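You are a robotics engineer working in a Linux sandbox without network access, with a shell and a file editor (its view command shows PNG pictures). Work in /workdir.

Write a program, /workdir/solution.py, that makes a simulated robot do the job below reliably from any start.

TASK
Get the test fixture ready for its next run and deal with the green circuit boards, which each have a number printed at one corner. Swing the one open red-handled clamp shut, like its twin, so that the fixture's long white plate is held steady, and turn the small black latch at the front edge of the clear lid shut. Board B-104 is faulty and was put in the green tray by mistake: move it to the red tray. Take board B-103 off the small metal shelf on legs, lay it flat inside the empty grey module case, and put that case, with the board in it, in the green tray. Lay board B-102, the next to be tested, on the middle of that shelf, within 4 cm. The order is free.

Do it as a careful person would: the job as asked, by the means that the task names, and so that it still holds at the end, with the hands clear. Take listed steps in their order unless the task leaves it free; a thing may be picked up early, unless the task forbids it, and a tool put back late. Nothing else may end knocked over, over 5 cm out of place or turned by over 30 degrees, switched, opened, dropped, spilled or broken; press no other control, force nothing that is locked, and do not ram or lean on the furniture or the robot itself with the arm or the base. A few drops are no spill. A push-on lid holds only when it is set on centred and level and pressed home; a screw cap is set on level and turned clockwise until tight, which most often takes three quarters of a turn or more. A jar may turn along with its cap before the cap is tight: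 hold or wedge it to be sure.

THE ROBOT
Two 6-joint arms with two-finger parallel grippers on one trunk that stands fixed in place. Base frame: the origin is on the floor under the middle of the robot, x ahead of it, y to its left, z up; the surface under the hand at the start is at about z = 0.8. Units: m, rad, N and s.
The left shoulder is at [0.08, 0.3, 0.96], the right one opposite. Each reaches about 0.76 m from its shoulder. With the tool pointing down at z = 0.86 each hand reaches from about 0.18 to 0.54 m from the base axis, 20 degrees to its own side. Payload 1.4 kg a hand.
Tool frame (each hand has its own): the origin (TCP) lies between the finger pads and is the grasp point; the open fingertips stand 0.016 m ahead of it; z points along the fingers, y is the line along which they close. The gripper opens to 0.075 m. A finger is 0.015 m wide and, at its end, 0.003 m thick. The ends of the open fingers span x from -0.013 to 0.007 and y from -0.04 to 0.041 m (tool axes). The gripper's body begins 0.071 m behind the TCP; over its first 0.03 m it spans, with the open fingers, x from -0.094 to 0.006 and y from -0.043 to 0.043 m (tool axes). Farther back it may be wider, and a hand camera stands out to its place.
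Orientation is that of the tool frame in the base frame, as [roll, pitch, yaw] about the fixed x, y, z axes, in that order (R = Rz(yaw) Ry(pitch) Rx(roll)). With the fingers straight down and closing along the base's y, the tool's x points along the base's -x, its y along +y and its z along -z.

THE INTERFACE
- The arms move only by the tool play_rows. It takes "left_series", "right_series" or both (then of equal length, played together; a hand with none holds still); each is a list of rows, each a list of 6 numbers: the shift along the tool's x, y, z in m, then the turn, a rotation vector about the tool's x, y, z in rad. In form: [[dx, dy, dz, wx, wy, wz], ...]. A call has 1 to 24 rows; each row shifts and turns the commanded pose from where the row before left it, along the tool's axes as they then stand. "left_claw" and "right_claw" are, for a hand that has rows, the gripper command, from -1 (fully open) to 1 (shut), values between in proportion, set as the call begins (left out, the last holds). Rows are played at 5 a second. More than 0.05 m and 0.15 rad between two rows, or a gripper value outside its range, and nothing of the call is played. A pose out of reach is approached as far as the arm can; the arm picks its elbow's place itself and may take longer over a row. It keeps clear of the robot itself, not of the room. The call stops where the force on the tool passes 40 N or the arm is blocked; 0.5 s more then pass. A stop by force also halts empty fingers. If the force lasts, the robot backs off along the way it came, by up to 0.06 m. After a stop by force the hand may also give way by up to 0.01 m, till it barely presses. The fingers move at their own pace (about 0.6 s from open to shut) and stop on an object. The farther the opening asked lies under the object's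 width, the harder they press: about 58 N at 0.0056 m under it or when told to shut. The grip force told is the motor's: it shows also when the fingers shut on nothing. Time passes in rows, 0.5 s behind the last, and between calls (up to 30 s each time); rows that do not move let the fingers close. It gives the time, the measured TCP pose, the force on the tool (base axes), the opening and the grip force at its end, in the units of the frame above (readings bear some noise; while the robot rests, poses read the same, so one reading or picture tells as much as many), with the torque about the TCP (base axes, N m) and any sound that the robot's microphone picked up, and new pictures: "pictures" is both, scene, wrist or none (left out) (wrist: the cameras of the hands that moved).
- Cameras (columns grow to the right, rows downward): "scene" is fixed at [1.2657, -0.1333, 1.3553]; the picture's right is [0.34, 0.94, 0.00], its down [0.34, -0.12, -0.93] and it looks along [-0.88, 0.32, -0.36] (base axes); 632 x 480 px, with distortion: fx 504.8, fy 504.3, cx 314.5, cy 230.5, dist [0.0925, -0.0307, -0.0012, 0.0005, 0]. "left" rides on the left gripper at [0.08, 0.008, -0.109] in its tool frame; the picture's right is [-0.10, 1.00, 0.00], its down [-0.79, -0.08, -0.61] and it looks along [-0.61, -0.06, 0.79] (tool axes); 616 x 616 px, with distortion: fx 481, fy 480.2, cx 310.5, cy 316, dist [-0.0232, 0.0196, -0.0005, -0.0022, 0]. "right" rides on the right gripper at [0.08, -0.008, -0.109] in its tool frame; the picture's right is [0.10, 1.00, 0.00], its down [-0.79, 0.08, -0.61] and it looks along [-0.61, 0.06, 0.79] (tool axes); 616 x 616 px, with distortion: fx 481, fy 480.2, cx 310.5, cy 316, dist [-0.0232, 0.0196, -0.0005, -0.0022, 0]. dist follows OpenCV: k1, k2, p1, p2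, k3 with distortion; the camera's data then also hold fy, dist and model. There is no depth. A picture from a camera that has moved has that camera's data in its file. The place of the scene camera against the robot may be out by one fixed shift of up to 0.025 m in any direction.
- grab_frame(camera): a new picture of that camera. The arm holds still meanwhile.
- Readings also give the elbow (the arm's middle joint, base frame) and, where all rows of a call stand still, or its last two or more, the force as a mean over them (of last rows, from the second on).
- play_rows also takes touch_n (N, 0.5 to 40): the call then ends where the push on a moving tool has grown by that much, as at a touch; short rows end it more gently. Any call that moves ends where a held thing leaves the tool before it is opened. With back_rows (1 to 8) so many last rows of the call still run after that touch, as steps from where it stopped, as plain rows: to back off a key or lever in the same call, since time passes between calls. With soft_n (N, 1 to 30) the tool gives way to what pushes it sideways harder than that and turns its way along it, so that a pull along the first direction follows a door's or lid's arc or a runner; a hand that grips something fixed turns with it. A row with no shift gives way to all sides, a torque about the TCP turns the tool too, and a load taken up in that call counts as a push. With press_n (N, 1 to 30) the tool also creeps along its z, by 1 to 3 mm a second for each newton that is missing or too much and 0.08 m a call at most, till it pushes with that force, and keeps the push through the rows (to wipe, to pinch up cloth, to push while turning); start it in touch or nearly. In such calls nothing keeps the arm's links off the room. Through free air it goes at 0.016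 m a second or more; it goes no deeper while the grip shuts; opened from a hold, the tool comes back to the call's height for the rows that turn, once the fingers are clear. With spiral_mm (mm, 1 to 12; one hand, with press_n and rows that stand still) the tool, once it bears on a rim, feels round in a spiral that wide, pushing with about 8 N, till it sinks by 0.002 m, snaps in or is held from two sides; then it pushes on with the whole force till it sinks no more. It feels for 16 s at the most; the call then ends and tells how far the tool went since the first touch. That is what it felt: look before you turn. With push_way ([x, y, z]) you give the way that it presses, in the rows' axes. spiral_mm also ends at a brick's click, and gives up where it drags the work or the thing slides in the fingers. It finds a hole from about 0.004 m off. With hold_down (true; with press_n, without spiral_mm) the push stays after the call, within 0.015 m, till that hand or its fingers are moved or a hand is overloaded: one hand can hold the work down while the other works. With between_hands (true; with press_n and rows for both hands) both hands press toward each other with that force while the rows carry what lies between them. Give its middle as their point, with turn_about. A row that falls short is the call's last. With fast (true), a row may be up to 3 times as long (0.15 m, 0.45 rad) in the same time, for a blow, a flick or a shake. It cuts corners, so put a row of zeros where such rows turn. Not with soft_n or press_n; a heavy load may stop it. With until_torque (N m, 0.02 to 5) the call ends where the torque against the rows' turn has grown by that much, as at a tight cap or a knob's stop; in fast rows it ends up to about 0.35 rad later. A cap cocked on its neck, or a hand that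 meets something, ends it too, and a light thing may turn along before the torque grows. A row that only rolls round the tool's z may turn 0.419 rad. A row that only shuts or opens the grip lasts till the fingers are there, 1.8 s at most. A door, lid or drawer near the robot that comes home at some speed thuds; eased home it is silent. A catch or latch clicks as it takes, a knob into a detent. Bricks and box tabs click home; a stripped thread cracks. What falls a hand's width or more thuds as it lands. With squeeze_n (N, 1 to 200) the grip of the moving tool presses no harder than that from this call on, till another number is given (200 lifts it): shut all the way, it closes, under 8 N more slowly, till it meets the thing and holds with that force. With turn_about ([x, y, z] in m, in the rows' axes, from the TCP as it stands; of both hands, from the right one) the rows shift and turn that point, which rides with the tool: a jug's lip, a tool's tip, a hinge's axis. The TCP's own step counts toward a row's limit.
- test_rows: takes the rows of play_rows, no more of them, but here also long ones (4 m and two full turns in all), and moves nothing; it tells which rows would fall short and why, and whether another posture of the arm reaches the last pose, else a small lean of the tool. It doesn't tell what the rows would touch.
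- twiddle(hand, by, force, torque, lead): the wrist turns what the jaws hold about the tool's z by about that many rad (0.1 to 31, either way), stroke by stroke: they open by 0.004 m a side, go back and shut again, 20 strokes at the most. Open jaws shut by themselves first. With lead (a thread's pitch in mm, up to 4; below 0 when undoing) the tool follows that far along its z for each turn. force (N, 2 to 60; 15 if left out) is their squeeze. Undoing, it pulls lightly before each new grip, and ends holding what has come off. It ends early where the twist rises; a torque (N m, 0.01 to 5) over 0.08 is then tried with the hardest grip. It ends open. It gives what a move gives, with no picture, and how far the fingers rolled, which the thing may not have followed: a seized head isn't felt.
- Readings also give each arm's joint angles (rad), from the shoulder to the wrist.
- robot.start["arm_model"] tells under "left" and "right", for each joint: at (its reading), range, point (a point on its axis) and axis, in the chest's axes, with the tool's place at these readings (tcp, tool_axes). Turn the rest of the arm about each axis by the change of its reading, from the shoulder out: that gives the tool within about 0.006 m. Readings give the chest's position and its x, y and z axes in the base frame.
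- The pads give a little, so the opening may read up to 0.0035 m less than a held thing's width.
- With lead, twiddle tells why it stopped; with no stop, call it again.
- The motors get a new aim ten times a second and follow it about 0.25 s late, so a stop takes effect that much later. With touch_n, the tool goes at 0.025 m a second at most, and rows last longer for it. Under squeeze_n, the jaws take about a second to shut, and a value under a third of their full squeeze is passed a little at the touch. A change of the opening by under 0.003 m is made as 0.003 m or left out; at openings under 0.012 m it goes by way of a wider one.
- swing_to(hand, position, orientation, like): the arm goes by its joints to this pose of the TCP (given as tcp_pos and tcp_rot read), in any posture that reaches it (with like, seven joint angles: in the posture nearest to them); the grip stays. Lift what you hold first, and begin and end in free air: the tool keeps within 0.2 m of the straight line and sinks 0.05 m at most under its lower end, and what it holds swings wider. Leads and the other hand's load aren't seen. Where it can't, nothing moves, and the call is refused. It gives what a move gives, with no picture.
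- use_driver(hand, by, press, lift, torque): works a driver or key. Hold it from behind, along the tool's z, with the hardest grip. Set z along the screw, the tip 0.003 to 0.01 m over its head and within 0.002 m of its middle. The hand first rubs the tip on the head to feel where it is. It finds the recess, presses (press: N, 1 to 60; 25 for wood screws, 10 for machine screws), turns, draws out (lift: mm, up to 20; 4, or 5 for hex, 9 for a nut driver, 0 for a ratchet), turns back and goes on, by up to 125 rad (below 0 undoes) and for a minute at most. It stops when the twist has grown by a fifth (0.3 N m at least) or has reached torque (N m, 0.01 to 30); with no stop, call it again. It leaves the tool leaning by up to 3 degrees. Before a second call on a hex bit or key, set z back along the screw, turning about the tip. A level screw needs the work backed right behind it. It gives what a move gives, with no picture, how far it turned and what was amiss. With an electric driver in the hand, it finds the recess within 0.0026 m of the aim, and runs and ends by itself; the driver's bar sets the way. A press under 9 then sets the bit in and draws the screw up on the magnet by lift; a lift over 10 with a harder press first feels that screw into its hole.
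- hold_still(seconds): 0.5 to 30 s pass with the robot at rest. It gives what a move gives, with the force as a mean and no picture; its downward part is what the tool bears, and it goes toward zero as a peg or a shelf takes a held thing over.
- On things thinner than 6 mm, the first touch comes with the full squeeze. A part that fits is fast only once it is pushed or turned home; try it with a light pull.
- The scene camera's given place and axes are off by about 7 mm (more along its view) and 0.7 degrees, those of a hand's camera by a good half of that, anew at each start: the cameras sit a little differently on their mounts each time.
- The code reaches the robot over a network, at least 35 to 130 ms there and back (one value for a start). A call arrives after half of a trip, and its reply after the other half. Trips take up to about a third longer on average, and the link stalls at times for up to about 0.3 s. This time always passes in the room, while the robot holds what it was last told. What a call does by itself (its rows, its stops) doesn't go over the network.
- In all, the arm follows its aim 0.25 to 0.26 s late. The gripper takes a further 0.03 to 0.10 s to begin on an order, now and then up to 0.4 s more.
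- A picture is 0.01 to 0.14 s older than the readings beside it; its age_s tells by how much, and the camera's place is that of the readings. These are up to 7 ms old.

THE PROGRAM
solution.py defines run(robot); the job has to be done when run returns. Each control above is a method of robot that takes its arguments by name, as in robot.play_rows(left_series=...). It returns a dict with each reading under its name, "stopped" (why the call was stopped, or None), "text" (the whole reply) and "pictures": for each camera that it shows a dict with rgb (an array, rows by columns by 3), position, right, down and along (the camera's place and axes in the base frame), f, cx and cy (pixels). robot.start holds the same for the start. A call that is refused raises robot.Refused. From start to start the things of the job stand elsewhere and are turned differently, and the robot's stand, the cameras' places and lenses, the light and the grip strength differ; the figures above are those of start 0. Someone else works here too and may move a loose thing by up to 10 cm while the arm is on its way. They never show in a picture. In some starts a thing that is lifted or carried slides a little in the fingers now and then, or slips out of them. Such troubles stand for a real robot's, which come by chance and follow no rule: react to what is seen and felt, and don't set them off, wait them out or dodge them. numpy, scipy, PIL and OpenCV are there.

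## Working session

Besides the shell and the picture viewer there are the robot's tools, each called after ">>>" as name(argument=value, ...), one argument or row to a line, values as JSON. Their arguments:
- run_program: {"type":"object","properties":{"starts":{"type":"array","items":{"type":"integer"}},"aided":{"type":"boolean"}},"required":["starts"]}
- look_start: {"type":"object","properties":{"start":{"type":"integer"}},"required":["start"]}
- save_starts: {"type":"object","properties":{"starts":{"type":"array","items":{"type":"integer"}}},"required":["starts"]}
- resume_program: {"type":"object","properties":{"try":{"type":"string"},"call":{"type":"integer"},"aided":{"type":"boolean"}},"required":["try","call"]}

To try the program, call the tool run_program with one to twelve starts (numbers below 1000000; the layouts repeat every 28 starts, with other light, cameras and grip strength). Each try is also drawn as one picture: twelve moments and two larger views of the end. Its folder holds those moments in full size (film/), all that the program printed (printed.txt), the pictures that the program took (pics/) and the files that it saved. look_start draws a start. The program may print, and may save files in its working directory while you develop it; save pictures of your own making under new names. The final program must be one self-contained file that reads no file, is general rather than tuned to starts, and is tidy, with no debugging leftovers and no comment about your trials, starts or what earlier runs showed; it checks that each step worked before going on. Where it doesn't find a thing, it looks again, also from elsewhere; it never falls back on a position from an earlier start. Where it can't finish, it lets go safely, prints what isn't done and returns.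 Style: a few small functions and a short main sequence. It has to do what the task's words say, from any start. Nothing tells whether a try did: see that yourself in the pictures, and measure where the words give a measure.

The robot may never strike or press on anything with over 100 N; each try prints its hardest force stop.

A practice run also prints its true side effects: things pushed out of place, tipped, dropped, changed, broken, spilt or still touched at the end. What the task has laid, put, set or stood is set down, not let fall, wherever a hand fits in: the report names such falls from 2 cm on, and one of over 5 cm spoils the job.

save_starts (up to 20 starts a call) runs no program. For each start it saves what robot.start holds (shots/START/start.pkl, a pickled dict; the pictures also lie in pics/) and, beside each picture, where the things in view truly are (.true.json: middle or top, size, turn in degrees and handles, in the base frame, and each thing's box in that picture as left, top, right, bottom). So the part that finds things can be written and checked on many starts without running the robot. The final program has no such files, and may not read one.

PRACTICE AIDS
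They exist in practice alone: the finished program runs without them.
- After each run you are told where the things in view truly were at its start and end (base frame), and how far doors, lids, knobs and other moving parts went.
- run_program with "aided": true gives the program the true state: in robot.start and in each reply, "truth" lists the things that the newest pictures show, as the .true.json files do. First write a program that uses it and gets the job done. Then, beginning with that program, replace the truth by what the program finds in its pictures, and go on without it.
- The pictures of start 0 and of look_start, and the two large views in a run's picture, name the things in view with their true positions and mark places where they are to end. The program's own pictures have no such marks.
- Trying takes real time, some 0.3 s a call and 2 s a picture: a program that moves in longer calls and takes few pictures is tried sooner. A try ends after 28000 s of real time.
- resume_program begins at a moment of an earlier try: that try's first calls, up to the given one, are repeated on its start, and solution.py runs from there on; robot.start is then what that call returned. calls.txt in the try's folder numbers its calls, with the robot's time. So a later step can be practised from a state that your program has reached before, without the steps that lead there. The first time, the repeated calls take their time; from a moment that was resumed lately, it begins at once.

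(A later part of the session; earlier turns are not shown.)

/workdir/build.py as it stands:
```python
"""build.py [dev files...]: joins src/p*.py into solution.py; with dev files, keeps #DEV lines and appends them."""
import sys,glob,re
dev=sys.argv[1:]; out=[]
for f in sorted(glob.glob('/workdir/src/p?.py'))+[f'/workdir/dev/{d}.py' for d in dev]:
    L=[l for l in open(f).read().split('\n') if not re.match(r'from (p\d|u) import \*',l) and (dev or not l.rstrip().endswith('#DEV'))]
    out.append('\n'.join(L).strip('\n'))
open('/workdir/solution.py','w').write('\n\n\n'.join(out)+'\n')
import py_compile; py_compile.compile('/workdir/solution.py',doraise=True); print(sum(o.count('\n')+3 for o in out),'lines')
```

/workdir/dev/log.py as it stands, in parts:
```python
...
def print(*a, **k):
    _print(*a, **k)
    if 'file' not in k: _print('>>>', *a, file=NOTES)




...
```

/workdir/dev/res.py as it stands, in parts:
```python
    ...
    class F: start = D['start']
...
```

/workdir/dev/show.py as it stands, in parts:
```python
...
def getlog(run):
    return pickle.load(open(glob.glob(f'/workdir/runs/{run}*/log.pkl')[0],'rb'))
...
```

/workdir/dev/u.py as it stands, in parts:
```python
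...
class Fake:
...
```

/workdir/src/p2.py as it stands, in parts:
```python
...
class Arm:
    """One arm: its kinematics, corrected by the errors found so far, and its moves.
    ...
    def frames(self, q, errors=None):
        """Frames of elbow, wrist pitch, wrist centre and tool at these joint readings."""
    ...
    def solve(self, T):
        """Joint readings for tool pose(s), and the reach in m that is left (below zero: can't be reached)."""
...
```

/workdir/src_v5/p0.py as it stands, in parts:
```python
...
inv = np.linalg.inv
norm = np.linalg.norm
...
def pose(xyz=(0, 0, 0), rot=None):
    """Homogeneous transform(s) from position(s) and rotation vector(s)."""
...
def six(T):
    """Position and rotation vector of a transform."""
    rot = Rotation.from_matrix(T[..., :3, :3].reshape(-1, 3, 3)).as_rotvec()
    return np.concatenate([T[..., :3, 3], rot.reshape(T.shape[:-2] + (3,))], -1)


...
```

>>> resume_program(
  try="022_start132",
  call=154,
  aided=true,
)

```text
start 132: the program ran to its end; ended at 623 s after 170 calls; force stops 2, the hardest at 45 N; side effects: none; picture: runs/025_start132/film.png
truly, at the start (base frame, m): console-side clamp lever middle [0.78, 0.091, 0.932], turned to 58.0 degrees (shut 0.0, open 58.0); lid latch middle [0.677, -0.366, 0.936], turned to 90.0 degrees (shut 0.0, open 90.0); circuit board middle [0.4, -0.33, 0.813], turned 90.0 degrees; circuit board middle [0.566, -0.064, 0.97], turned 128.0 degrees; grey module case middle [0.425, -0.153, 0.807], turned -62.0 degrees; green tray top [0.4, -0.33, 0.803], turned 90.0 degrees; circuit board middle [0.277, -0.139, 0.809], turned -101.0 degrees; pick-off shelf top [0.59, -0.074, 0.961], turned 90.0 degrees; pass tray middle [0.4, -0.33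, 0.811], turned 90.0 degrees; emergency stop button middle [0.51, 0.335, 0.886], slid to 0.0 (shut 0.0, open 0.008); flash button middle [0.502, 0.248, 0.835], slid to -0.0 (shut 0.0, open 0.004); programming plug middle [0.5, 0.195, 0.847], turned 90.0 degrees; reset button middle [0.505, 0.425, 0.867], slid to -0.0 (shut 0.0, open 0.004); start button middle [0.505, 0.465, 0.867], slid to -0.0 (shut 0.0, open 0.004); reject tray middle [0.34, 0.106, 0.811], turned -112.0 degrees; module cover middle [0.32, 0.5, 0.818], turned 90.0 degrees
truly, at the end (base frame, m): console-side clamp lever middle [0.78, 0.043, 0.955], turned to -0.0 degrees (shut 0.0, open 58.0); lid latch middle [0.677, -0.366, 0.936], turned to 90.0 degrees (shut 0.0, open 90.0); circuit board middle [0.335, 0.111, 0.813], turned 157.0 degrees; circuit board middle [0.396, -0.332, 0.815], turned 0.0 degrees; grey module case middle [0.403, -0.331, 0.811], turned -90.0 degrees; green tray top [0.4, -0.33, 0.803], turned 90.0 degrees; circuit board middle [0.277, -0.139, 0.809], turned -101.0 degrees; pick-off shelf top [0.59, -0.074, 0.961], turned 90.0 degrees; console-side clamp arm middle [0.78, 0.023, 0.915], turned to 0.0 degrees (shut 0.0, open 90.0); programming lead middle [0.622, 0.123, 0.813]; pass tray middle [0.4, -0.33, 0.811], turned 90.0 degrees; module cover middle [0.57, 0.085, 0.818], turned 93.0 degrees; electronics module middle [0.562, 0.085, 0.81], turned 93.0 degrees; circuit board middle [0.792, -0.223, 0.909], turned 90.0 degrees; acrylic fixture lid middle [0.801, -0.231, 0.931], turned to -0.0 degrees (shut 0.0, open 72.0); sprung pressure fingers middle [0.791, -0.233, 0.919], slid to 0.0014 (shut 0.0, open 0.003)
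truly, parts that move: console-side clamp lever turns from 0 (shut) to 58 (open) degrees: 58 at the start, -0 to 58 on the way, -0 at the end; lid latch turns from 0 (shut) to 90 (open) degrees: 90 at the start, 90 to 90 on the way, 90 at the end; emergency stop button slides from 0 (shut) to 8 (open) mm: 0 at the start, 0 to 0 on the way, 0 at the end; flash button slides from 0 (shut) to 4 (open) mm: -0 at the start, -0 to -0 on the way, -0 at the end; reset button slides from 0 (shut) to 4 (open) mm: -0 at the start, -0 to -0 on the way, -0 at the end; start button slides from 0 (shut) to 4 (open) mm: -0 at the start, -0 to -0 on the way, -0 at the end; console-side clamp arm turns from 0 (shut) to 90 (open) degrees: 88 at the start, 0 to 88 on the way, 0 at the end; air regulator knob turns from 0 (shut) to 270 (open) degrees: 225 at the start, 225 to 225 on the way, 225 at the end
clamp: it is not to be seen
clamp: stopped in row 7 (left hand): the arm was blocked; the commanded pose is now the measured one
clamp: stopped in row 8 (left hand): the arm was blocked; the commanded pose is now the measured one
clamp: it is not to be seen
clamp: stopped in row 8 (left hand): the arm was blocked; the commanded pose is now the measured one
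clamp: stopped in row 8 (left hand): the arm was blocked; the commanded pose is now the measured one
clamp: stopped in row 1 (left hand): the force on the tool passed its limit at 45 N (the readings are from after the stop); the commanded pose is now the measured one
clamp: stopped in row 8 (left hand): the arm was blocked; the commanded pose is now the measured one
False
```

```bash
cd /workdir; cat runs/025_start132/notes.txt | sed 's/  */ /g; s/\[ /[/g' | grep -E "^\[|>>>" | cut -c1-130 | head -60
```

```text
[1] push option left 3.57 [18. 84. -105. 11.5] [18.2 17.8 9.9 7.5] [18.7 31.6 9.9] [9.1 3.3 0.9 0.9]
[1] push option right 32.6 [-24. 84. -15. 11.5] [-112.1 -81.8 -43.6 -39.3] [-99. -99. -99.] [26.5 21.8 20. 20. ]
[3] shelf view 0.66/0.72 0.67/0.72 0.66/0.72 0.53/0.75 [8.9 -7.6 1.5] [9. -7.7 1.4] [8.6 -7.6 1.6] [-75.9 -228.5 10.5]
[5] shelf view 0.59/0.75 0.59/0.75 0.58/0.75 0.51/0.72 [1.4 -0.9 -1.5] [1.4 -0.9 -1.5] [1.5 -1.2 -1.6] [-0.2 2.3 2. ]
[7] lever clamp 0.705 58 [-0.2 -0.4 -1.9] #2 TRUE 58.0 err [23.3 -1.4 -1.9]
[7] push option left 6.35 [18. 84. -105. 11.5] [14. 8.8 1.9 1.7] [18.4 31.2 9.1] [9.1 3.4 3.2 5.6]
[10] lever clamp 0.386 58 [-1.2 -2.8 -4.4] #3 TRUE 58.0 err [22.1 -4.2 -6.3]
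[10] push option left 6.01 [18. 84. -105. 11.5] [14.9 9.6 1.9 1.7] [18.5 30.3 7.4] [9.1 3.3 2.6 5.1]
[12] settle [0.1 -1.2 -0. ] [0.5 0.4 -0.1]
[13] stroke [13.5 -0.4 -1.7] 0
[14] stroke [9.9 0.3 0.4] 0
[15] stroke [14.6 -5.3 -1.7] 0
[16] stroke [11.1 -2.8 2.7] 0
[17] stroke [8.1 -2.7 -2. ] 0
[18] stroke [1.8 1.6 2.4] 0
[19] stroke [15.1 1.4 -1.7] 0
[20] stroke [15.3 3.4 0.1] 0
[21] lean [-10.2 -0.2 -0.4] 0.217 [-1. 0.4 1.5] 0
[22] lean [-0.4 0.7 0.9] 0.217 [0. -2.4 -4.5] 0
[23] lean [-39.7 -2.4 -2.7] 2.66 [2.2 5.8 13.6] 0
[24] lean [28.5 -1.2 0.2] 3.9 [-2.6 -2.3 -10.3] 0
[25] lean [-6. 2.3 0.1] 3.9 [-1.7 -2. -4.4] 0
[26] lean [-35.8 -0.6 -3.8] 4.5 [1.3 5.8 15.8] 0
[27] lean [34.9 1.3 0.1] 4.5 [-2.3 -2.3 -5.4] 0
[28] lean [9. -0.8 1.6] 5.27 [-3.1 -2.6 -4.4] 0
[29] lean [-39.8 -1.1 -2.4] 6.41 [0.2 4.3 13. ] 0
[30] settle [1.2 -0.9 -12.1] [-1. -0.4 0.6]
[31] settle [-1.6 1.5 26.5] [2.1 0.5 -0.8]
[32] settle [0.9 -0.7 -2.8] [-0.3 0.2 -0.1]
[34] lever clamp 0.00174 12 [-0.2 0.3 -0. ] #4 TRUE 9.3 err [21.9 -3.9 -6.3]
>>> clamp: it is not to be seen
[34] push option left 6.03 [18. 84. -105. 11.5] [14.9 9.6 1.9 1.7] [18.5 30.3 7.4] [9.1 3.3 2.6 5.1]
[34] push option right 32.6 [-24. 84. -15. 11.5] [-126. -96.2 -58.9 -54.8] [-99. -99. -99.] [26.4 21.6 19.7 19.7]
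[36] shelf view 0.45/0.56 [45.5 85.5 2.1]
[38] shelf view
[40] lever clamp 0.714 8 [3. 2.1 -3.4] #7 TRUE 9.3 err [26.5 1.2 -3.4]
[40] push option left 6.35 [-12. 96. 60. 0.] [7.2 3.8 2. 1.9] [25. 21.7 18. ] [1.3 1.3 1.4 3.6]
[42] lever clamp 0.634 8 [3.6 1.1 -1.5] #8 TRUE 9.3 err [30.1 2.2 -4.9]
[42] push option left 7.74 [-12. 96. 60. 0.] [4. 1.9 1.9 1.7] [25.1 21.7 18.5] [1.4 2.7 4.5 6.8]
[44] settle [0.4 1.4 -49.7] [3.9 2.5 -1.1]
[45] settle [-1.4 1.9 15.8] [-1.5 -0.8 0.5]
[46] settle [0.2 -0.6 4.4] [-0.9 -0.5 0.4]
[47] settle [-0.6 -0.5 -0.4] [0.4 0.3 -0.2]
[48] stroke [40.8 0. 0.8] 0
[49] stroke [-27. -1.6 -2.8] 0
[50] STOPPED time: 375.7
>>> clamp: stopped in row 7 (left hand): the arm was blocked; the commanded pose is now the measured one
[51] push option left 7.73 [-12. 96. 60. 0.] [4. 1.9 1.9 1.7] [25.1 21.7 18.5] [1.4 2.7 4.5 6.8]
[51] push option right 32.6 [-24. 84. 0. 11.5] [-76. -67.9 -62.5 -58.5] [-99. -99. -99.] [20.2 20.1 19.9 19.9]
[53] shelf view 0.47/0.62 [-60.5 80.1 5.9]
[55] shelf view 0.60/0.75 0.60/0.75 0.59/0.75 [0.1 -0.2 4.3] [0. -0.1 4.3] [0.2 -0.5 4.1]
[57] lever clamp 0.692 10 [-1.4 2.5 -5.9] #11 TRUE 9.6 err [19.7 -1.4 -6.1]
[57] push option left 4.12 [-12. 96. 60. 0.] [13.1 9.5 7.2 5. ] [24. 22.3 17.7] [1.4 1.4 1.4 1.4]
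[59] lever clamp 0.616 8 [7.5 -0.9 0.3] #12 TRUE 9.6 err [27.2 -2.3 -5.8]
[59] push option left 7.32 [-12. 96. 60. 0.] [5. 2. 1.9 1.8] [25.3 21.3 18. ] [1.4 1.7 3.6 5.8]
[61] settle [1. -1.7 -32. ] [2.7 1.4 -0.9]
[62] settle [-2.2 -1.4 6.6] [-0.6 -0.4 0.3]
[63] settle [0.8 -0.7 -2.3] [-0.1 0.2 0.2]
[64] settle [-0.9 0.1 7.2] [-0.5 -0.4 -0.1]
[65] stroke [-0.2 0.2 0. ] 0
```

```bash
cd /workdir; cat > dev/t67.py <<'E'
from show import *
np.set_printoptions(precision=0,suppress=True,linewidth=200)
D=getlog(sys.argv[1])
for t in D['trace']:
    if int(sys.argv[2])<=t['n']<=int(sys.argv[3]):
        f=lambda v:'['+' '.join('%4.0f'%(x*1000) for x in v[1:4])+']'
        print(t['n'],len(t['path'])-1,'q0',f(t['path'][0]),'lag0',f(t['aims'][0]-t['path'][0]),'goal',f(t['path'][-1]),'lead',f(t['aims'][-1]-t['path'][-1]),'aim-q',f(t['aims'][-1]-t['q']),[x[:60] for x in t['text'] if x.strip() and 'joints allow' not in x and 'stops so' not in x and not x.startswith('pictures')])
E
./py dev/t67.py 025 11 32; ./py dev/t67.py 025 43 51
```

```text
11 1 q0 [ 894 1401 -319] lag0 [   6   -8    0] goal [ 896 1397 -323] lead [  10   -8   -2] aim-q [   9  -12    1] []
12 12 q0 [ 897 1401 -326] lag0 [   9  -12    1] goal [1270  733  -32] lead [  17  -12    3] aim-q [  15  -18   20] []
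13 3 q0 [1272  738  -49] lag0 [  13  -13   10] goal [1296  679   -3] lead [  17  -13   10] aim-q [   8  -27   12] []
14 5 q0 [1306  693   -5] lag0 [   2  -13    6] goal [1288  677  -22] lead [ -17  -13   -3] aim-q [ -38    8  -22] []
15 4 q0 [1309  656   -3] lag0 [ -24  -12  -10] goal [1288  663  -37] lead [ -24    6  -10] aim-q [ -22  -26  -12] []
16 5 q0 [1286  695  -35] lag0 [ -24    2  -10] goal [1300  630  -44] lead [  17   -6  -10] aim-q [ -20   45  -45] []
17 4 q0 [1337  579   -9] lag0 [   6   -6  -10] goal [1321  589  -54] lead [ -17    6  -10] aim-q [  -0  -53   23] []
18 4 q0 [1304  648  -87] lag0 [ -24    5   -5] goal [1356  529  -58] lead [  17   -6    3] aim-q [ -22   50    4] []
19 2 q0 [1396  473  -59] lag0 [   6   -6   10] goal [1401  458  -61] lead [  18   -6   10] aim-q [  19  -42   17] []
20 3 q0 [1400  494  -68] lag0 [   1   -6   -1] goal [1432  423  -85] lead [  18   -6   -3] aim-q [ -28   47  -29] []
21 3 q0 [1477  370  -59] lag0 [  -2   -6   -3] goal [1433  419  -83] lead [ -18    6   -3] aim-q [  -3   13  -20] []
22 2 q0 [1419  412  -66] lag0 [   0    6  -10] goal [1435  415  -81] lead [  18    6  -10] aim-q [ -13   65  -33] []
23 1 q0 [1466  356  -58] lag0 [  16    6   -3] goal [1437  411  -79] lead [ -11    6   -3] aim-q [  70  -72   66] []
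24 7 q0 [1356  489 -148] lag0 [  25    6   10] goal [1439  408  -77] lead [  25   -6   10] aim-q [ -12    4  -15] []
25 5 q0 [1475  398  -52] lag0 [  -7   -6  -10] goal [1439  408  -77] lead [ -18   -6  -10] aim-q [ -47   77  -62] []
26 2 q0 [1468  325  -24] lag0 [  -5   -6  -10] goal [1439  408  -77] lead [ -18    6  -10] aim-q [  70  -94   68] []
27 6 q0 [1351  508 -155] lag0 [  20    6   10] goal [1439  408  -77] lead [  20   -6   10] aim-q [ -58   79  -62] []
28 6 q0 [1517  323   -5] lag0 [ -16   -6  -10] goal [1439  408  -77] lead [ -18    6  -10] aim-q [ -73  102  -70] []
29 2 q0 [1494  312  -17] lag0 [ -25    6  -10] goal [1439  408  -77] lead [ -25    6  -10] aim-q [  47  -49   42] []
30 8 q0 [1367  463 -129] lag0 [  20    6   10] goal [1412  462 -106] lead [  20   -6   10] aim-q [ -25   58  -30] []
31 3 q0 [1457  398  -66] lag0 [   7   -6    2] goal [1412  462 -106] lead [ -18    6   -3] aim-q [  35  -33   22] []
32 5 q0 [1360  501 -131] lag0 [  15    6    3] goal [1412  462 -106] lead [  18   -6    3] aim-q [  -5   32  -16] []
43 1 q0 [1014 1389 -829] lag0 [   8  -13    3] goal [1021 1345 -815] lead [  10  -13    3] aim-q [   6   -7   12] []
44 12 q0 [1025 1339 -824] lag0 [   6   -7   10] goal [1434  501 -384] lead [  18   -7   10] aim-q [ -54   23  -32] []
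45 9 q0 [1506  471 -342] lag0 [ -25   -7  -10] goal [1434  501 -384] lead [ -25   -6  -10] aim-q [  12  -48   27] []
46 3 q0 [1398  543 -421] lag0 [  -9   -6    6] goal [1434  501 -384] lead [  18   -6    6] aim-q [   9   10   18] []
47 1 q0 [1443  485 -396] lag0 [  17   -6   10] goal [1434  501 -384] lead [ -11    4   10] aim-q [  -1  -10    5] []
48 2 q0 [1424  515 -379] lag0 [  -8    4   -2] goal [1471  427 -346] lead [  18   -6    3] aim-q [ -60   67  -71] []
49 8 q0 [1548  354 -272] lag0 [ -23   -6  -10] goal [1472  421 -341] lead [ -23    6  -10] aim-q [  46  -74   49] []
50 5 q0 [1403  501 -400] lag0 [   6    6    9] goal [1473  418 -339] lead [  18   -6    9] aim-q [ -38  112  -37] ['stopped in row 7 (left hand): the arm was blocked; the comma']
51 6 q0 [1529  300 -293] lag0 [   0    0    0] goal [1032 1318 -814] lead [ -16    6   -3] aim-q [  12  -22   24] []
```

```bash
cd /workdir; cat > dev/t68.py <<'E'
from show import *
import p2
p2.LEAST_BEND=0
np.set_printoptions(precision=0,suppress=True,linewidth=200)
D=getlog(sys.argv[1]); arms={s:Arm(Fake(D['start']),s) for s in('left','right')}; C={}
for t in D['trace']:
    a=arms[t['side']]; F=a.frames(t['aims'])[-1]
    if t['side'] in C:
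        rows=six(inv(F[:-1])@F[1:]); parts = np.maximum(norm(rows[:, :3], axis=1) / 0.049, norm(rows[:, 3:], axis=1) / 0.149); rows/=np.maximum(parts, 1)[:, None]
        for r in rows: C[t['side']]=C[t['side']]@pose(r[:3],r[3:])
        qc,reach=a.solve(C[t['side']])
        if int(sys.argv[2])<=t['n']<=int(sys.argv[3]):
            f=lambda v:'['+' '.join('%4.0f'%(x*1000) for x in v)+']'
            print(t['n'],len(rows),'dq',f(t['q']-t['path'][0]),'q2 %4.0f'%(t['q'][2]*1000),'true lag',f(qc-t['motors']),'reach %.1f'%(reach*1000),'hidden',f(qc-t['aims'][-1]),t['stopped'] and 'STOP')
    if t['stopped']: C[t['side']]=a.frames(t['motors'])[-1]
E
./py dev/t68.py 025 51 100
```

```text
51 6 dq [   3 -525 1046 -548    1    3] q2 1346 true lag [   3   12  -22   24    7   -4] reach 71.9 hidden [  -2   -0    0   -0   -2    0] None
52 15 dq [-289 -156 -943 2213 -207 -1022] q2  403 true lag [  -8  -84   74  -59   -1   -4] reach 3.6 hidden [  -1   48  -98   54    1   -1] None
54 1 dq [  -2 -200  208 -169    0    1] q2  611 true lag [ -10  -13   21    3  -14    3] reach 9.8 hidden [  -1  -49   47  -32    1   -1] None
56 7 dq [ 141   99  283 -620 -368 -232] q2  894 true lag [   6   -8    6  -19  -11    1] reach 27.8 hidden [   1  -30   12   -4    2   -2] None
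58 13 dq [ 192  241  521 -1438  613 1231] q2 1415 true lag [   5   -2  -11  -16   11    3] reach 66.5 hidden [   0  -22    1   -8   -2   -7] None
60 1 dq [  -1   33  -62   28    5    7] q2 1353 true lag [  -4   -4  -14   -0    9    3] reach 70.9 hidden [   0  -22    1   -8    1   -7] None
61 13 dq [ -14  463 -877  471   -9    0] q2  476 true lag [  -4  -65   35  -43   -8    4] reach 4.7 hidden [   0  -23   -3   -6    1   -6] None
62 6 dq [  -2  -88   93  -73   -5    3] q2  569 true lag [  -1  -35    4  -11   -6    1] reach 7.1 hidden [   0  -44   40  -29    1   -7] None
63 2 dq [   1   44  -68   38   -4    2] q2  501 true lag [   6  -21   15  -13   -1   -3] reach 4.9 hidden [   0  -21   -5   -6    1   -7] None
64 1 dq [   2  -35   45  -23    6   -9] q2  546 true lag [   6  -27    5   -8    3   -6] reach 6.2 hidden [   0  -34   20  -19    1   -7] None
65 2 dq [ -13   56  -92   42  -13    2] q2  454 true lag [  -3  -10   -3    1   -4    3] reach 2.9 hidden [   0  -24   -1   -8    1   -6] None
66 2 dq [ -18   30  -30   30  -14    5] q2  424 true lag [  -3  -26   -5   -1   -8    4] reach 2.1 hidden [   0  -27    4   -9    1   -6] None
67 3 dq [  -5   -9  -26   21  -10    0] q2  398 true lag [  -5  -52   19  -34   -9    6] reach 2.0 hidden [   0  -27    5   -9    1   -5] None
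68 1 dq [ -10  -49   66  -56  -14    4] q2  464 true lag [  -3   -7  -25    4   -3    5] reach 2.6 hidden [   0  -35   21  -22    1   -5] None
69 3 dq [  -6   82 -106   59   -2    2] q2  358 true lag [  -1  -19   -3   -4    0    2] reach 0.8 hidden [   0    1  -52   15    1   -5] None
70 2 dq [  -3  -58   59  -29   -2    1] q2  417 true lag [  -3  -25    7  -10    0   -1] reach 2.2 hidden [   0  -29    9  -15    1   -5] None
71 3 dq [   0   77  -87   52    0   -5] q2  330 true lag [  -3  -60   68  -48    0   -8] reach 1.6 hidden [   0  -22   -6   -8    1   -5] None
72 3 dq [   0 -127  153  -98    0   -3] q2  483 true lag [  -3    4  -17   16    1   -4] reach 3.3 hidden [   0  -50   50  -36    1   -5] None
73 6 dq [  -2  106 -118   88    0    3] q2  365 true lag [  -1  -21   -3   -7    1    2] reach 1.0 hidden [   0   -5  -42   16    1   -5] None
74 3 dq [   0  -29    2    0    0    2] q2  367 true lag [  -0  -51   54  -44    1    1] reach 2.1 hidden [   0  -28    5   -8    1   -5] None
75 2 dq [   0  -37   59  -56    0    0] q2  426 true lag [  -0  -31   28  -16    1    1] reach 3.0 hidden [   0  -45   38  -29    1   -5] None
76 6 dq [  38   42  -30   26   32   -9] q2  396 true lag [   6  -35   43  -28   11   -7] reach 2.6 hidden [   0  -34   17  -19    1   -6] None
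77 6 dq [   5 -548  995 -543    7    0] q2 1391 true lag [   8   48  -52   50   12   -8] reach 70.8 hidden [   1  -29    9  -16    1   -7] STOP
78 16 dq [-298  -75 -1014 2255 -224 -1000] q2  377 true lag [ -14 -157  206 -130   -6  -12] reach 7.6 hidden [   2   -2    4   -2    1    1] None
80 2 dq [ -12 -225  239 -174   -3  -11] q2  616 true lag [ -14  -58  103  -43  -17  -10] reach 14.7 hidden [  -5  -97  128  -76    0   -0] None
82 9 dq [ 460  139  213 -597  356  224] q2  829 true lag [   3  -44   79  -54   12    1] reach 28.5 hidden [   5  -55   59  -39   11   -6] None
84 11 dq [-121  208  564 -1412  -93  794] q2 1393 true lag [  -5  -14   10  -38    6    9] reach 69.2 hidden [  -0  -34   26  -28    1   -7] None
86 1 dq [  -2   30  -40  -21   -3   10] q2 1353 true lag [  -6  -15   15  -34   -3    4] reach 67.5 hidden [  -0  -34   24  -28    0   -3] None
87 12 dq [ -12  453 -842  452   -7   -5] q2  511 true lag [  -6 -100  105  -84   -8   -6] reach 9.1 hidden [  -1  -60   74  -51    0   -3] None
88 6 dq [   0  -83   82  -65   -7   -3] q2  593 true lag [  -5  -71   68  -50   -5   -2] reach 11.4 hidden [  -1  -76  104  -69    0   -3] None
89 1 dq [   0   47  -87   46    2    5] q2  506 true lag [  -4  -68  107  -65    5   -0] reach 8.9 hidden [  -1  -57   66  -50    0   -3] None
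90 2 dq [  -7    7   -5   12   -4    0] q2  501 true lag [ -10  -62   95  -63  -12    1] reach 8.2 hidden [  -1  -82  117  -76    0   -2] None
91 3 dq [ -28   75 -107   63  -29    2] q2  394 true lag [  -4 -114  151 -100   -8    3] reach 6.0 hidden [  -1  -88  128  -81   -2   -1] None
92 5 dq [   0  -81   95  -58   -4    0] q2  489 true lag [  -6  -75   81  -58   -7    4] reach 7.0 hidden [  -1  -96  144  -89   -2   -1] None
93 2 dq [  -9  121 -143   89   -3    3] q2  346 true lag [  -5 -133  156 -111   -9    4] reach 4.4 hidden [  -1  -70   92  -63   -2   -1] None
94 7 dq [  -3  -91   66  -63   -9    2] q2  412 true lag [  -7 -106  139  -82   -8    2] reach 6.2 hidden [  -1  -93  132  -85   -2   -1] None
95 3 dq [  -7   11   26    0   -5    0] q2  438 true lag [  -7  -73   97  -66   -7    0] reach 5.6 hidden [  -1  -92  130  -85   -2   -0] None
96 2 dq [   0   48  -71   42    0    0] q2  367 true lag [  -7 -112  151  -98   -6   -1] reach 5.0 hidden [  -1  -84  113  -76   -2   -0] None
97 4 dq [   0 -113  134  -71    0    0] q2  501 true lag [  -7  -46   52  -47   -4   -3] reach 6.3 hidden [  -1  -96  137  -88   -2   -0] None
98 3 dq [  -2  152 -189  111    0   -4] q2  312 true lag [  -5 -124  151 -112   -3   -0] reach 3.2 hidden [  -1  -56   58  -48   -2   -0] None
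99 6 dq [   0  -87   67  -61    0    0] q2  379 true lag [  -4  -99  147  -95   -2    2] reach 5.3 hidden [  -1  -83  110  -78   -2   -0] None
100 3 dq [   0   -9   64  -37    0    0] q2  443 true lag [  -3  -58   90  -54   -2    4] reach 5.5 hidden [  -1  -86  117  -82   -2   -1] None
```

```bash
cd /workdir; python3 build.py log
```

```text
1418 lines
```

>>> run_program(
  starts=[140,143,148,163],
  aided=true,
)

```text
start 140: the program ran to its end; ended at 492 s after 268 calls; force stops 0; side effects: none; picture: runs/026_start140/film.png
truly, at the start (base frame, m): console-side clamp lever middle [0.78, 0.391, 0.932], turned to 58.0 degrees (shut 0.0, open 58.0); lid latch middle [0.677, -0.066, 0.936], turned to 90.0 degrees (shut 0.0, open 90.0); circuit board middle [0.4, -0.03, 0.813], turned 90.0 degrees; red tray top [0.321, 0.405, 0.803], turned 18.0 degrees; circuit board middle [0.605, 0.225, 0.97], turned -19.0 degrees; grey module case middle [0.417, 0.193, 0.807], turned -50.0 degrees; green tray top [0.4, -0.03, 0.803], turned 90.0 degrees; circuit board middle [0.279, 0.175, 0.809], turned 115.0 degrees; pick-off shelf top [0.59, 0.226, 0.961], turned 90.0 degrees; reject tray middle [0.321, 0.405, 0.811], turned 18.0 degrees; grey case cover middle [0.55, -0.285, 0.806], turned 94.0 degrees; electronics module middle [0.562, 0.385, 0.81], turned 93.0 degrees; module cover middle [0.57, 0.385, 0.818], turned 93.0 degrees; programming plug middle [0.5, 0.495, 0.847], turned 90.0 degrees; programming lead middle [0.622, 0.423, 0.813]; flash button middle [0.502, 0.548, 0.835], slid to -0.0 (shut 0.0, open 0.004)
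truly, at the end (base frame, m): console-side clamp lever middle [0.78, 0.343, 0.955], turned to -0.0 degrees (shut 0.0, open 58.0); lid latch middle [0.677, -0.065, 0.936], turned to -0.0 degrees (shut 0.0, open 90.0); circuit board middle [0.321, 0.407, 0.813], turned 168.0 degrees; red tray top [0.321, 0.405, 0.803], turned 18.0 degrees; circuit board middle [0.4, -0.033, 0.815], turned 180.0 degrees; grey module case middle [0.407, -0.032, 0.811], turned -90.0 degrees; green tray top [0.4, -0.03, 0.803], turned 90.0 degrees; circuit board middle [0.589, 0.213, 0.97], turned 165.0 degrees; pick-off shelf top [0.59, 0.226, 0.961], turned 90.0 degrees; reject tray middle [0.321, 0.405, 0.811], turned 18.0 degrees; programming plug middle [0.5, 0.495, 0.847], turned 90.0 degrees; flash button middle [0.502, 0.548, 0.835], slid to -0.0 (shut 0.0, open 0.004); emergency stop button middle [0.51, 0.635, 0.886], slid to 0.0 (shut 0.0, open 0.008); module cover middle [0.57, 0.385, 0.818], turned 93.0 degrees; grey case cover middle [0.55, -0.285, 0.806], turned 94.0 degrees; electronics module middle [0.562, 0.385, 0.81], turned 93.0 degrees
truly, parts that move: console-side clamp lever turns from 0 (shut) to 58 (open) degrees: 58 at the start, -0 to 58 on the way, -0 at the end; lid latch turns from 0 (shut) to 90 (open) degrees: 90 at the start, -0 to 90 on the way, -0 at the end; flash button slides from 0 (shut) to 4 (open) mm: -0 at the start, -0 to -0 on the way, -0 at the end; emergency stop button slides from 0 (shut) to 8 (open) mm: 0 at the start, 0 to 0 on the way, 0 at the end; sprung pressure fingers slides from 0 (shut) to 3 (open) mm: 1.4 at the start, 1.4 to 1.4 on the way, 1.4 at the end; acrylic fixture lid turns from 0 (shut) to 72 (open) degrees: -0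 at the start, -0 to -0 on the way, -0 at the end; console-side clamp arm turns from 0 (shut) to 90 (open) degrees: 88 at the start, 0 to 88 on the way, 0 at the end; air regulator knob turns from 0 (shut) to 270 (open) degrees: 225 at the start, 225 to 225 on the way, 225 at the end
All done.

start 143: the program ran to its end; ended at 656 s after 374 calls; force stops 0; side effects: none; picture: runs/026_start143/film.png
truly, at the start (base frame, m): console-side clamp lever middle [0.78, -0.009, 0.932], turned to 58.0 degrees (shut 0.0, open 58.0); lid latch middle [0.677, -0.466, 0.936], turned to 90.0 degrees (shut 0.0, open 90.0); circuit board middle [0.4, -0.43, 0.813], turned 90.0 degrees; red tray top [0.37, -0.005, 0.803], turned -91.0 degrees; circuit board middle [0.621, -0.197, 0.97], turned 179.0 degrees; grey module case middle [0.425, -0.211, 0.807], turned -28.0 degrees; green tray top [0.4, -0.43, 0.803], turned 90.0 degrees; circuit board middle [0.265, -0.228, 0.809], turned -57.0 degrees; pick-off shelf top [0.59, -0.174, 0.961], turned 90.0 degrees; reset button middle [0.505, 0.325, 0.867], slid to -0.0 (shut 0.0, open 0.004); emergency stop button middle [0.51, 0.235, 0.886], slid to 0.0 (shut 0.0, open 0.008); module cover middle [0.32, 0.4, 0.818], turned 90.0 degrees; pass tray middle [0.4, -0.43, 0.811], turned 90.0 degrees; electronics module middle [0.312, 0.4, 0.81], turned 90.0 degrees; tester mode dial middle [0.575, 0.3, 0.869], turned to 0.0 degrees (shut 0.0, open 60.0); tester power switch middle [0.575, 0.365, 0.869], turned to 60.0 degrees (shut 0.0, open 60.0)
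truly, at the end (base frame, m): console-side clamp lever middle [0.78, -0.057, 0.955], turned to -0.0 degrees (shut 0.0, open 58.0); lid latch middle [0.677, -0.465, 0.936], turned to 0.9 degrees (shut 0.0, open 90.0); circuit board middle [0.364, -0.002, 0.813], turned 149.0 degrees; red tray top [0.37, -0.005, 0.803], turned -91.0 degrees; circuit board middle [0.392, -0.431, 0.815], turned -150.0 degrees; grey module case middle [0.402, -0.428, 0.811], turned -60.0 degrees; green tray top [0.4, -0.43, 0.803], turned 90.0 degrees; circuit board middle [0.59, -0.186, 0.97], turned -75.0 degrees; pick-off shelf top [0.59, -0.174, 0.961], turned 90.0 degrees; module cover middle [0.32, 0.4, 0.818], turned 90.0 degrees; electronics module middle [0.312, 0.4, 0.81], turned 90.0 degrees; module cover middle [0.32, 0.55, 0.818], turned 90.0 degrees; electronics module middle [0.312, 0.55, 0.81], turned 90.0 degrees; pass tray middle [0.4, -0.43, 0.811], turned 90.0 degrees; start button middle [0.505, 0.365, 0.867], slid to -0.0 (shut 0.0, open 0.004); reset button middle [0.505, 0.325, 0.867], slid to -0.0 (shut 0.0, open 0.004)
truly, parts that move: console-side clamp lever turns from 0 (shut) to 58 (open) degrees: 58 at the start, -0 to 58 on the way, -0 at the end; lid latch turns from 0 (shut) to 90 (open) degrees: 90 at the start, -0 to 90 on the way, 0.9 at the end; reset button slides from 0 (shut) to 4 (open) mm: -0 at the start, -0 to -0 on the way, -0 at the end; emergency stop button slides from 0 (shut) to 8 (open) mm: 0 at the start, 0 to 0 on the way, 0 at the end; tester mode dial turns from 0 (shut) to 60 (open) degrees: 0 at the start, 0 to 0 on the way, 0 at the end; tester power switch turns from 0 (shut) to 60 (open) degrees: 60 at the start, 60 to 60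 on the way, 60 at the end; flash button slides from 0 (shut) to 4 (open) mm: -0 at the start, -0 to -0 on the way, -0 at the end; start button slides from 0 (shut) to 4 (open) mm: -0 at the start, -0 to -0 on the way, -0 at the end
B-104: it is no longer where it was
clamp: it is not to be seen
clamp: it is not to be seen
All done.

start 148: the program ran to its end; ended at 571 s after 312 calls; force stops 0; side effects: none; picture: runs/026_start148/film.png
truly, at the start (base frame, m): console-side clamp lever middle [0.83, 0.241, 0.932], turned to 58.0 degrees (shut 0.0, open 58.0); lid latch middle [0.727, -0.216, 0.936], turned to 90.0 degrees (shut 0.0, open 90.0); circuit board middle [0.45, -0.18, 0.813], turned 90.0 degrees; red tray top [0.394, 0.271, 0.803], turned 50.0 degrees; circuit board middle [0.662, 0.076, 0.97], turned 108.0 degrees; grey module case middle [0.493, -0.007, 0.807], turned 125.0 degrees; green tray top [0.45, -0.18, 0.803], turned 90.0 degrees; circuit board middle [0.323, -0.003, 0.809], turned -44.0 degrees; pick-off shelf top [0.64, 0.076, 0.961], turned 90.0 degrees; reject tray middle [0.394, 0.271, 0.811], turned 50.0 degrees; pass tray middle [0.45, -0.18, 0.811], turned 90.0 degrees; programming plug middle [0.55, 0.345, 0.847], turned 90.0 degrees; flash button middle [0.552, 0.398, 0.835], slid to -0.0 (shut 0.0, open 0.004); electronics module middle [0.612, 0.235, 0.81], turned 93.0 degrees; module cover middle [0.62, 0.235, 0.818], turned 93.0 degrees; emergency stop button middle [0.56, 0.485, 0.886], slid to 0.0 (shut 0.0, open 0.008)
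truly, at the end (base frame, m): console-side clamp lever middle [0.83, 0.193, 0.955], turned to -0.0 degrees (shut 0.0, open 58.0); lid latch middle [0.727, -0.215, 0.936], turned to -0.0 degrees (shut 0.0, open 90.0); circuit board middle [0.394, 0.265, 0.813], turned 111.0 degrees; circuit board middle [0.46, -0.183, 0.815], turned 166.0 degrees; grey module case middle [0.451, -0.179, 0.811], turned 75.0 degrees; green tray top [0.45, -0.18, 0.803], turned 90.0 degrees; circuit board middle [0.64, 0.061, 0.97], turned -120.0 degrees; pick-off shelf top [0.64, 0.076, 0.961], turned 90.0 degrees; reject tray middle [0.394, 0.271, 0.811], turned 50.0 degrees; module cover middle [0.37, 0.65, 0.818], turned 90.0 degrees; electronics module middle [0.362, 0.65, 0.81], turned 90.0 degrees; emergency stop button middle [0.56, 0.485, 0.886], slid to 0.0 (shut 0.0, open 0.008); programming plug middle [0.55, 0.345, 0.847], turned 90.0 degrees; flash button middle [0.552, 0.398, 0.835], slid to -0.0 (shut 0.0, open 0.004); pass tray middle [0.45, -0.18, 0.811], turned 90.0 degrees; reset button middle [0.555, 0.575, 0.867], slid to -0.0 (shut 0.0, open 0.004)
truly, parts that move: console-side clamp lever turns from 0 (shut) to 58 (open) degrees: 58 at the start, -0 to 58 on the way, -0 at the end; lid latch turns from 0 (shut) to 90 (open) degrees: 90 at the start, -0 to 90 on the way, -0 at the end; flash button slides from 0 (shut) to 4 (open) mm: -0 at the start, -0 to -0 on the way, -0 at the end; emergency stop button slides from 0 (shut) to 8 (open) mm: 0 at the start, 0 to 0 on the way, 0 at the end; reset button slides from 0 (shut) to 4 (open) mm: -0 at the start, -0 to -0 on the way, -0 at the end; sprung pressure fingers slides from 0 (shut) to 3 (open) mm: 1.4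 at the start, 1.4 to 1.4 on the way, 1.4 at the end; acrylic fixture lid turns from 0 (shut) to 72 (open) degrees: -0 at the start, -0 to -0 on the way, -0 at the end; console-side clamp arm turns from 0 (shut) to 90 (open) degrees: 88 at the start, 0 to 88 on the way, 0 at the end
All done.

start 163: the program ran to its end; ended at 570 s after 308 calls; force stops 0; side effects: none; picture: runs/026_start163/film.png
truly, at the start (base frame, m): console-side clamp lever middle [0.78, 0.091, 0.932], turned to 58.0 degrees (shut 0.0, open 58.0); lid latch middle [0.677, -0.366, 0.936], turned to 90.0 degrees (shut 0.0, open 90.0); circuit board middle [0.4, -0.33, 0.813], turned 90.0 degrees; circuit board middle [0.584, -0.092, 0.97], turned 38.0 degrees; grey module case middle [0.408, -0.144, 0.807], turned -98.0 degrees; green tray top [0.4, -0.33, 0.803], turned 90.0 degrees; circuit board middle [0.267, -0.164, 0.809], turned -72.0 degrees; pick-off shelf top [0.59, -0.074, 0.961], turned 90.0 degrees; pass tray middle [0.4, -0.33, 0.811], turned 90.0 degrees; emergency stop button middle [0.51, 0.335, 0.886], slid to 0.0 (shut 0.0, open 0.008); flash button middle [0.502, 0.248, 0.835], slid to -0.0 (shut 0.0, open 0.004); programming plug middle [0.5, 0.195, 0.847], turned 90.0 degrees; reset button middle [0.505, 0.425, 0.867], slid to -0.0 (shut 0.0, open 0.004); start button middle [0.505, 0.465, 0.867], slid to -0.0 (shut 0.0, open 0.004); module cover middle [0.32, 0.5, 0.818], turned 90.0 degrees; electronics module middle [0.312, 0.5, 0.81], turned 90.0 degrees
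truly, at the end (base frame, m): console-side clamp lever middle [0.78, 0.043, 0.955], turned to -0.0 degrees (shut 0.0, open 58.0); lid latch middle [0.677, -0.365, 0.936], turned to -0.0 degrees (shut 0.0, open 90.0); circuit board middle [0.309, 0.042, 0.813], turned 162.0 degrees; red tray top [0.311, 0.043, 0.803], turned 162.0 degrees; circuit board middle [0.399, -0.332, 0.815], turned -30.0 degrees; grey module case middle [0.406, -0.335, 0.811], turned -120.0 degrees; green tray top [0.4, -0.33, 0.803], turned 90.0 degrees; circuit board middle [0.586, -0.086, 0.97], turned -150.0 degrees; pick-off shelf top [0.59, -0.074, 0.961], turned 90.0 degrees; module cover middle [0.32, 0.5, 0.818], turned 90.0 degrees; electronics module middle [0.312, 0.5, 0.81], turned 90.0 degrees; pass tray middle [0.4, -0.33, 0.811], turned 90.0 degrees; reset button middle [0.505, 0.425, 0.867], slid to -0.0 (shut 0.0, open 0.004); module cover middle [0.32, 0.65, 0.818], turned 90.0 degrees; start button middle [0.505, 0.465, 0.867], slid to -0.0 (shut 0.0, open 0.004); emergency stop button middle [0.51, 0.335, 0.886], slid to 0.0 (shut 0.0, open 0.008)
truly, parts that move: console-side clamp lever turns from 0 (shut) to 58 (open) degrees: 58 at the start, -0 to 58 on the way, -0 at the end; lid latch turns from 0 (shut) to 90 (open) degrees: 90 at the start, -0 to 90 on the way, -0 at the end; emergency stop button slides from 0 (shut) to 8 (open) mm: 0 at the start, 0 to 0 on the way, 0 at the end; flash button slides from 0 (shut) to 4 (open) mm: -0 at the start, -0 to -0 on the way, -0 at the end; reset button slides from 0 (shut) to 4 (open) mm: -0 at the start, -0 to -0 on the way, -0 at the end; start button slides from 0 (shut) to 4 (open) mm: -0 at the start, -0 to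 -0 on the way, -0 at the end; console-side clamp arm turns from 0 (shut) to 90 (open) degrees: 88 at the start, 0 to 88 on the way, 0 at the end; sprung pressure fingers slides from 0 (shut) to 3 (open) mm: 1.4 at the start, 1.4 to 1.4 on the way, 1.4 at the end
B-104: stopped in row 8 (right hand): the held thing left the tool; the commanded pose is now the measured one
All done.
```

```bash
cd /workdir; cat > dev/t69.py <<'E'
from show import *
np.set_printoptions(precision=1,suppress=True,linewidth=200)
def series(run):
    D=getlog(run)
    for side in('left','right'):
        S=[]; off=np.zeros(6); last=None; a=Arm(Fake(D['start']),side); s=np.zeros(6)
        for t in D['trace']:
            if t['side']!=side: continue
            p=t['path']; lag0=t['aims'][0]-p[0]
            if last is not None: off=off+last-t['aims'][0]
            for dq in np.diff(p,axis=0): s=np.where(abs(dq)>.004/len(p),np.sign(dq),s)
            last=t['aims'][-1]; L=last-t['q']+off
            S.append(dict(n=t['n'],L=L,s=s.copy(),dq=t['q']-p[0],err=t['q']-p[-1],r=t['r'],rows=len(p)-1,q=t['q'],stop=bool(t['stopped']),held=t['held'],want=p[-1]-p[0],arm=a,last=p[-1]-p[-2]))
        yield side,S
if __name__=='__main__':
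  for run in sys.argv[1:]:
    for side,S in series(run):
        out=[]
        for j in range(6):
            same=[];rev=[];es=[];er=[]
            for a,b in zip(S,S[1:]):
                if a['stop'] or b['stop'] or min(a['q'][2],b['q'][2])<.75 or abs(b['want']).max()>.35: continue
                if a['dq'][j]*a['s'][j]<.002 or b['dq'][j]*b['s'][j]<.002: continue
                (same if a['s'][j]==b['s'][j] else rev).append((b['L'][j]-a['L'][j])*b['s'][j]*1000); (es if a['s'][j]==b['s'][j] else er).append(b['err'][j]*b['s'][j]*1000)
            f=lambda v:'%4.1f±%3.1f'%(np.median(v),1.48*np.median(abs(v-np.median(v)))) if len(v)>2 else '    -   '
            out.append(f'{f(same)} {f(rev)} e {f(es)} {f(er)}')
        print(run[-3:],side[0],' | '.join(out[1:4])); print('     ',' | '.join([out[0]]+out[4:]))
E
./py dev/t69.py 026_start140 026_start143 026_start148 026_start163
```

```text
140 l -0.5±2.9 21.9±6.0 e  1.1±3.7 -1.3±4.0 | -0.0±8.7 18.7±10.6 e  2.4±8.9 -3.9±7.7 | -0.4±6.3  9.4±11.0 e  1.2±4.6 -3.0±7.6
       0.1±4.3  8.4±2.7 e  0.3±3.5 -0.9±2.8 | -1.2±4.4 15.6±4.6 e  3.9±4.1 -2.5±5.1 | -2.3±2.7  7.9±2.6 e  2.3±2.7 -1.7±2.2
140 r -0.6±3.5     -    e  1.4±4.7     -    |  3.9±6.8 20.4±9.2 e  0.7±9.8 -7.7±0.9 | -6.5±4.3 12.0±11.4 e  6.7±4.4 -4.3±4.7
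       0.2±3.1 12.7±0.3 e -0.2±3.3  1.6±3.5 | -1.6±3.9 12.8±3.6 e  2.1±4.6  1.1±8.0 | -3.4±0.2  4.3±6.0 e  3.4±0.2  2.6±6.0
143 l -4.1±1.3 11.5±10.6 e  4.1±1.3  1.4±6.0 |     -    19.1±6.9 e     -    -2.4±13.2 |     -        -    e     -        -   
          -     7.9±8.0 e     -     1.5±9.5 | -2.6±3.6     -    e  2.6±2.8     -    | -4.8±1.8     -    e  4.8±1.8     -   
143 r -0.1±5.9 22.7±5.3 e  1.1±5.3 -2.4±4.8 | -0.5±7.1 12.5±10.3 e  3.5±5.9 -1.7±10.0 | -0.3±8.3  9.8±11.8 e  1.6±8.9  0.2±9.0
      -0.5±2.8  8.6±1.7 e  1.6±2.2  0.2±2.6 | -1.1±4.7  7.3±3.7 e  1.1±4.7 -0.4±3.8 | -1.7±3.6  5.0±2.4 e  2.6±3.6  2.4±5.0
148 l -1.2±5.8 28.0±4.8 e  1.7±4.3 -3.4±5.5 |  2.9±7.3 10.3±7.4 e -0.8±6.4  1.1±6.2 | -0.8±6.8 10.5±8.6 e  2.1±5.0 -0.0±15.2
       1.0±3.8 10.2±2.5 e  1.6±2.5  0.9±2.3 | -1.8±3.3 10.6±6.1 e  2.1±3.5  0.2±3.9 | -1.3±3.5 10.4±1.9 e  1.3±3.1  1.0±4.1
148 r  0.0±3.6 24.8±7.7 e  0.7±2.9  0.3±2.3 | -0.1±9.2 17.2±5.7 e  2.0±7.2 -1.4±2.4 | -0.1±9.7 18.3±8.7 e  0.5±10.7 -8.2±11.4
      -0.2±3.4 10.7±4.1 e  0.2±3.4 -0.3±1.1 | -1.9±3.3  7.3±4.4 e  1.9±3.3  0.6±2.4 | -1.7±2.7  6.6±3.9 e  1.7±2.7  1.4±3.2
163 l  0.6±4.0 21.2±11.1 e -0.0±3.1 -0.2±3.8 | -1.5±2.4  9.4±8.0 e  1.5±2.4  0.4±8.0 |  0.2±6.0 12.6±11.1 e  0.8±6.7 -2.3±8.3
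      -0.3±2.5 12.8±4.3 e  0.3±2.5 -2.5±9.9 | -1.0±4.2  9.1±4.0 e  1.3±2.0  1.9±1.9 | -0.2±3.9  5.7±3.7 e  2.8±4.0  0.4±3.3
163 r -0.1±5.3 20.0±10.4 e  2.6±6.0 -1.6±3.5 |  0.1±5.8 14.8±10.7 e  1.0±5.5  0.4±6.4 |  0.1±7.0 13.7±12.0 e  0.9±5.5 -2.5±6.5
       0.2±2.2 10.0±4.6 e  0.3±2.0 -0.4±3.2 | -1.0±2.4 13.5±6.2 e  1.0±2.4 -0.8±4.1 | -4.0±3.4  6.1±3.7 e  4.2±2.3 -0.5±2.8
```

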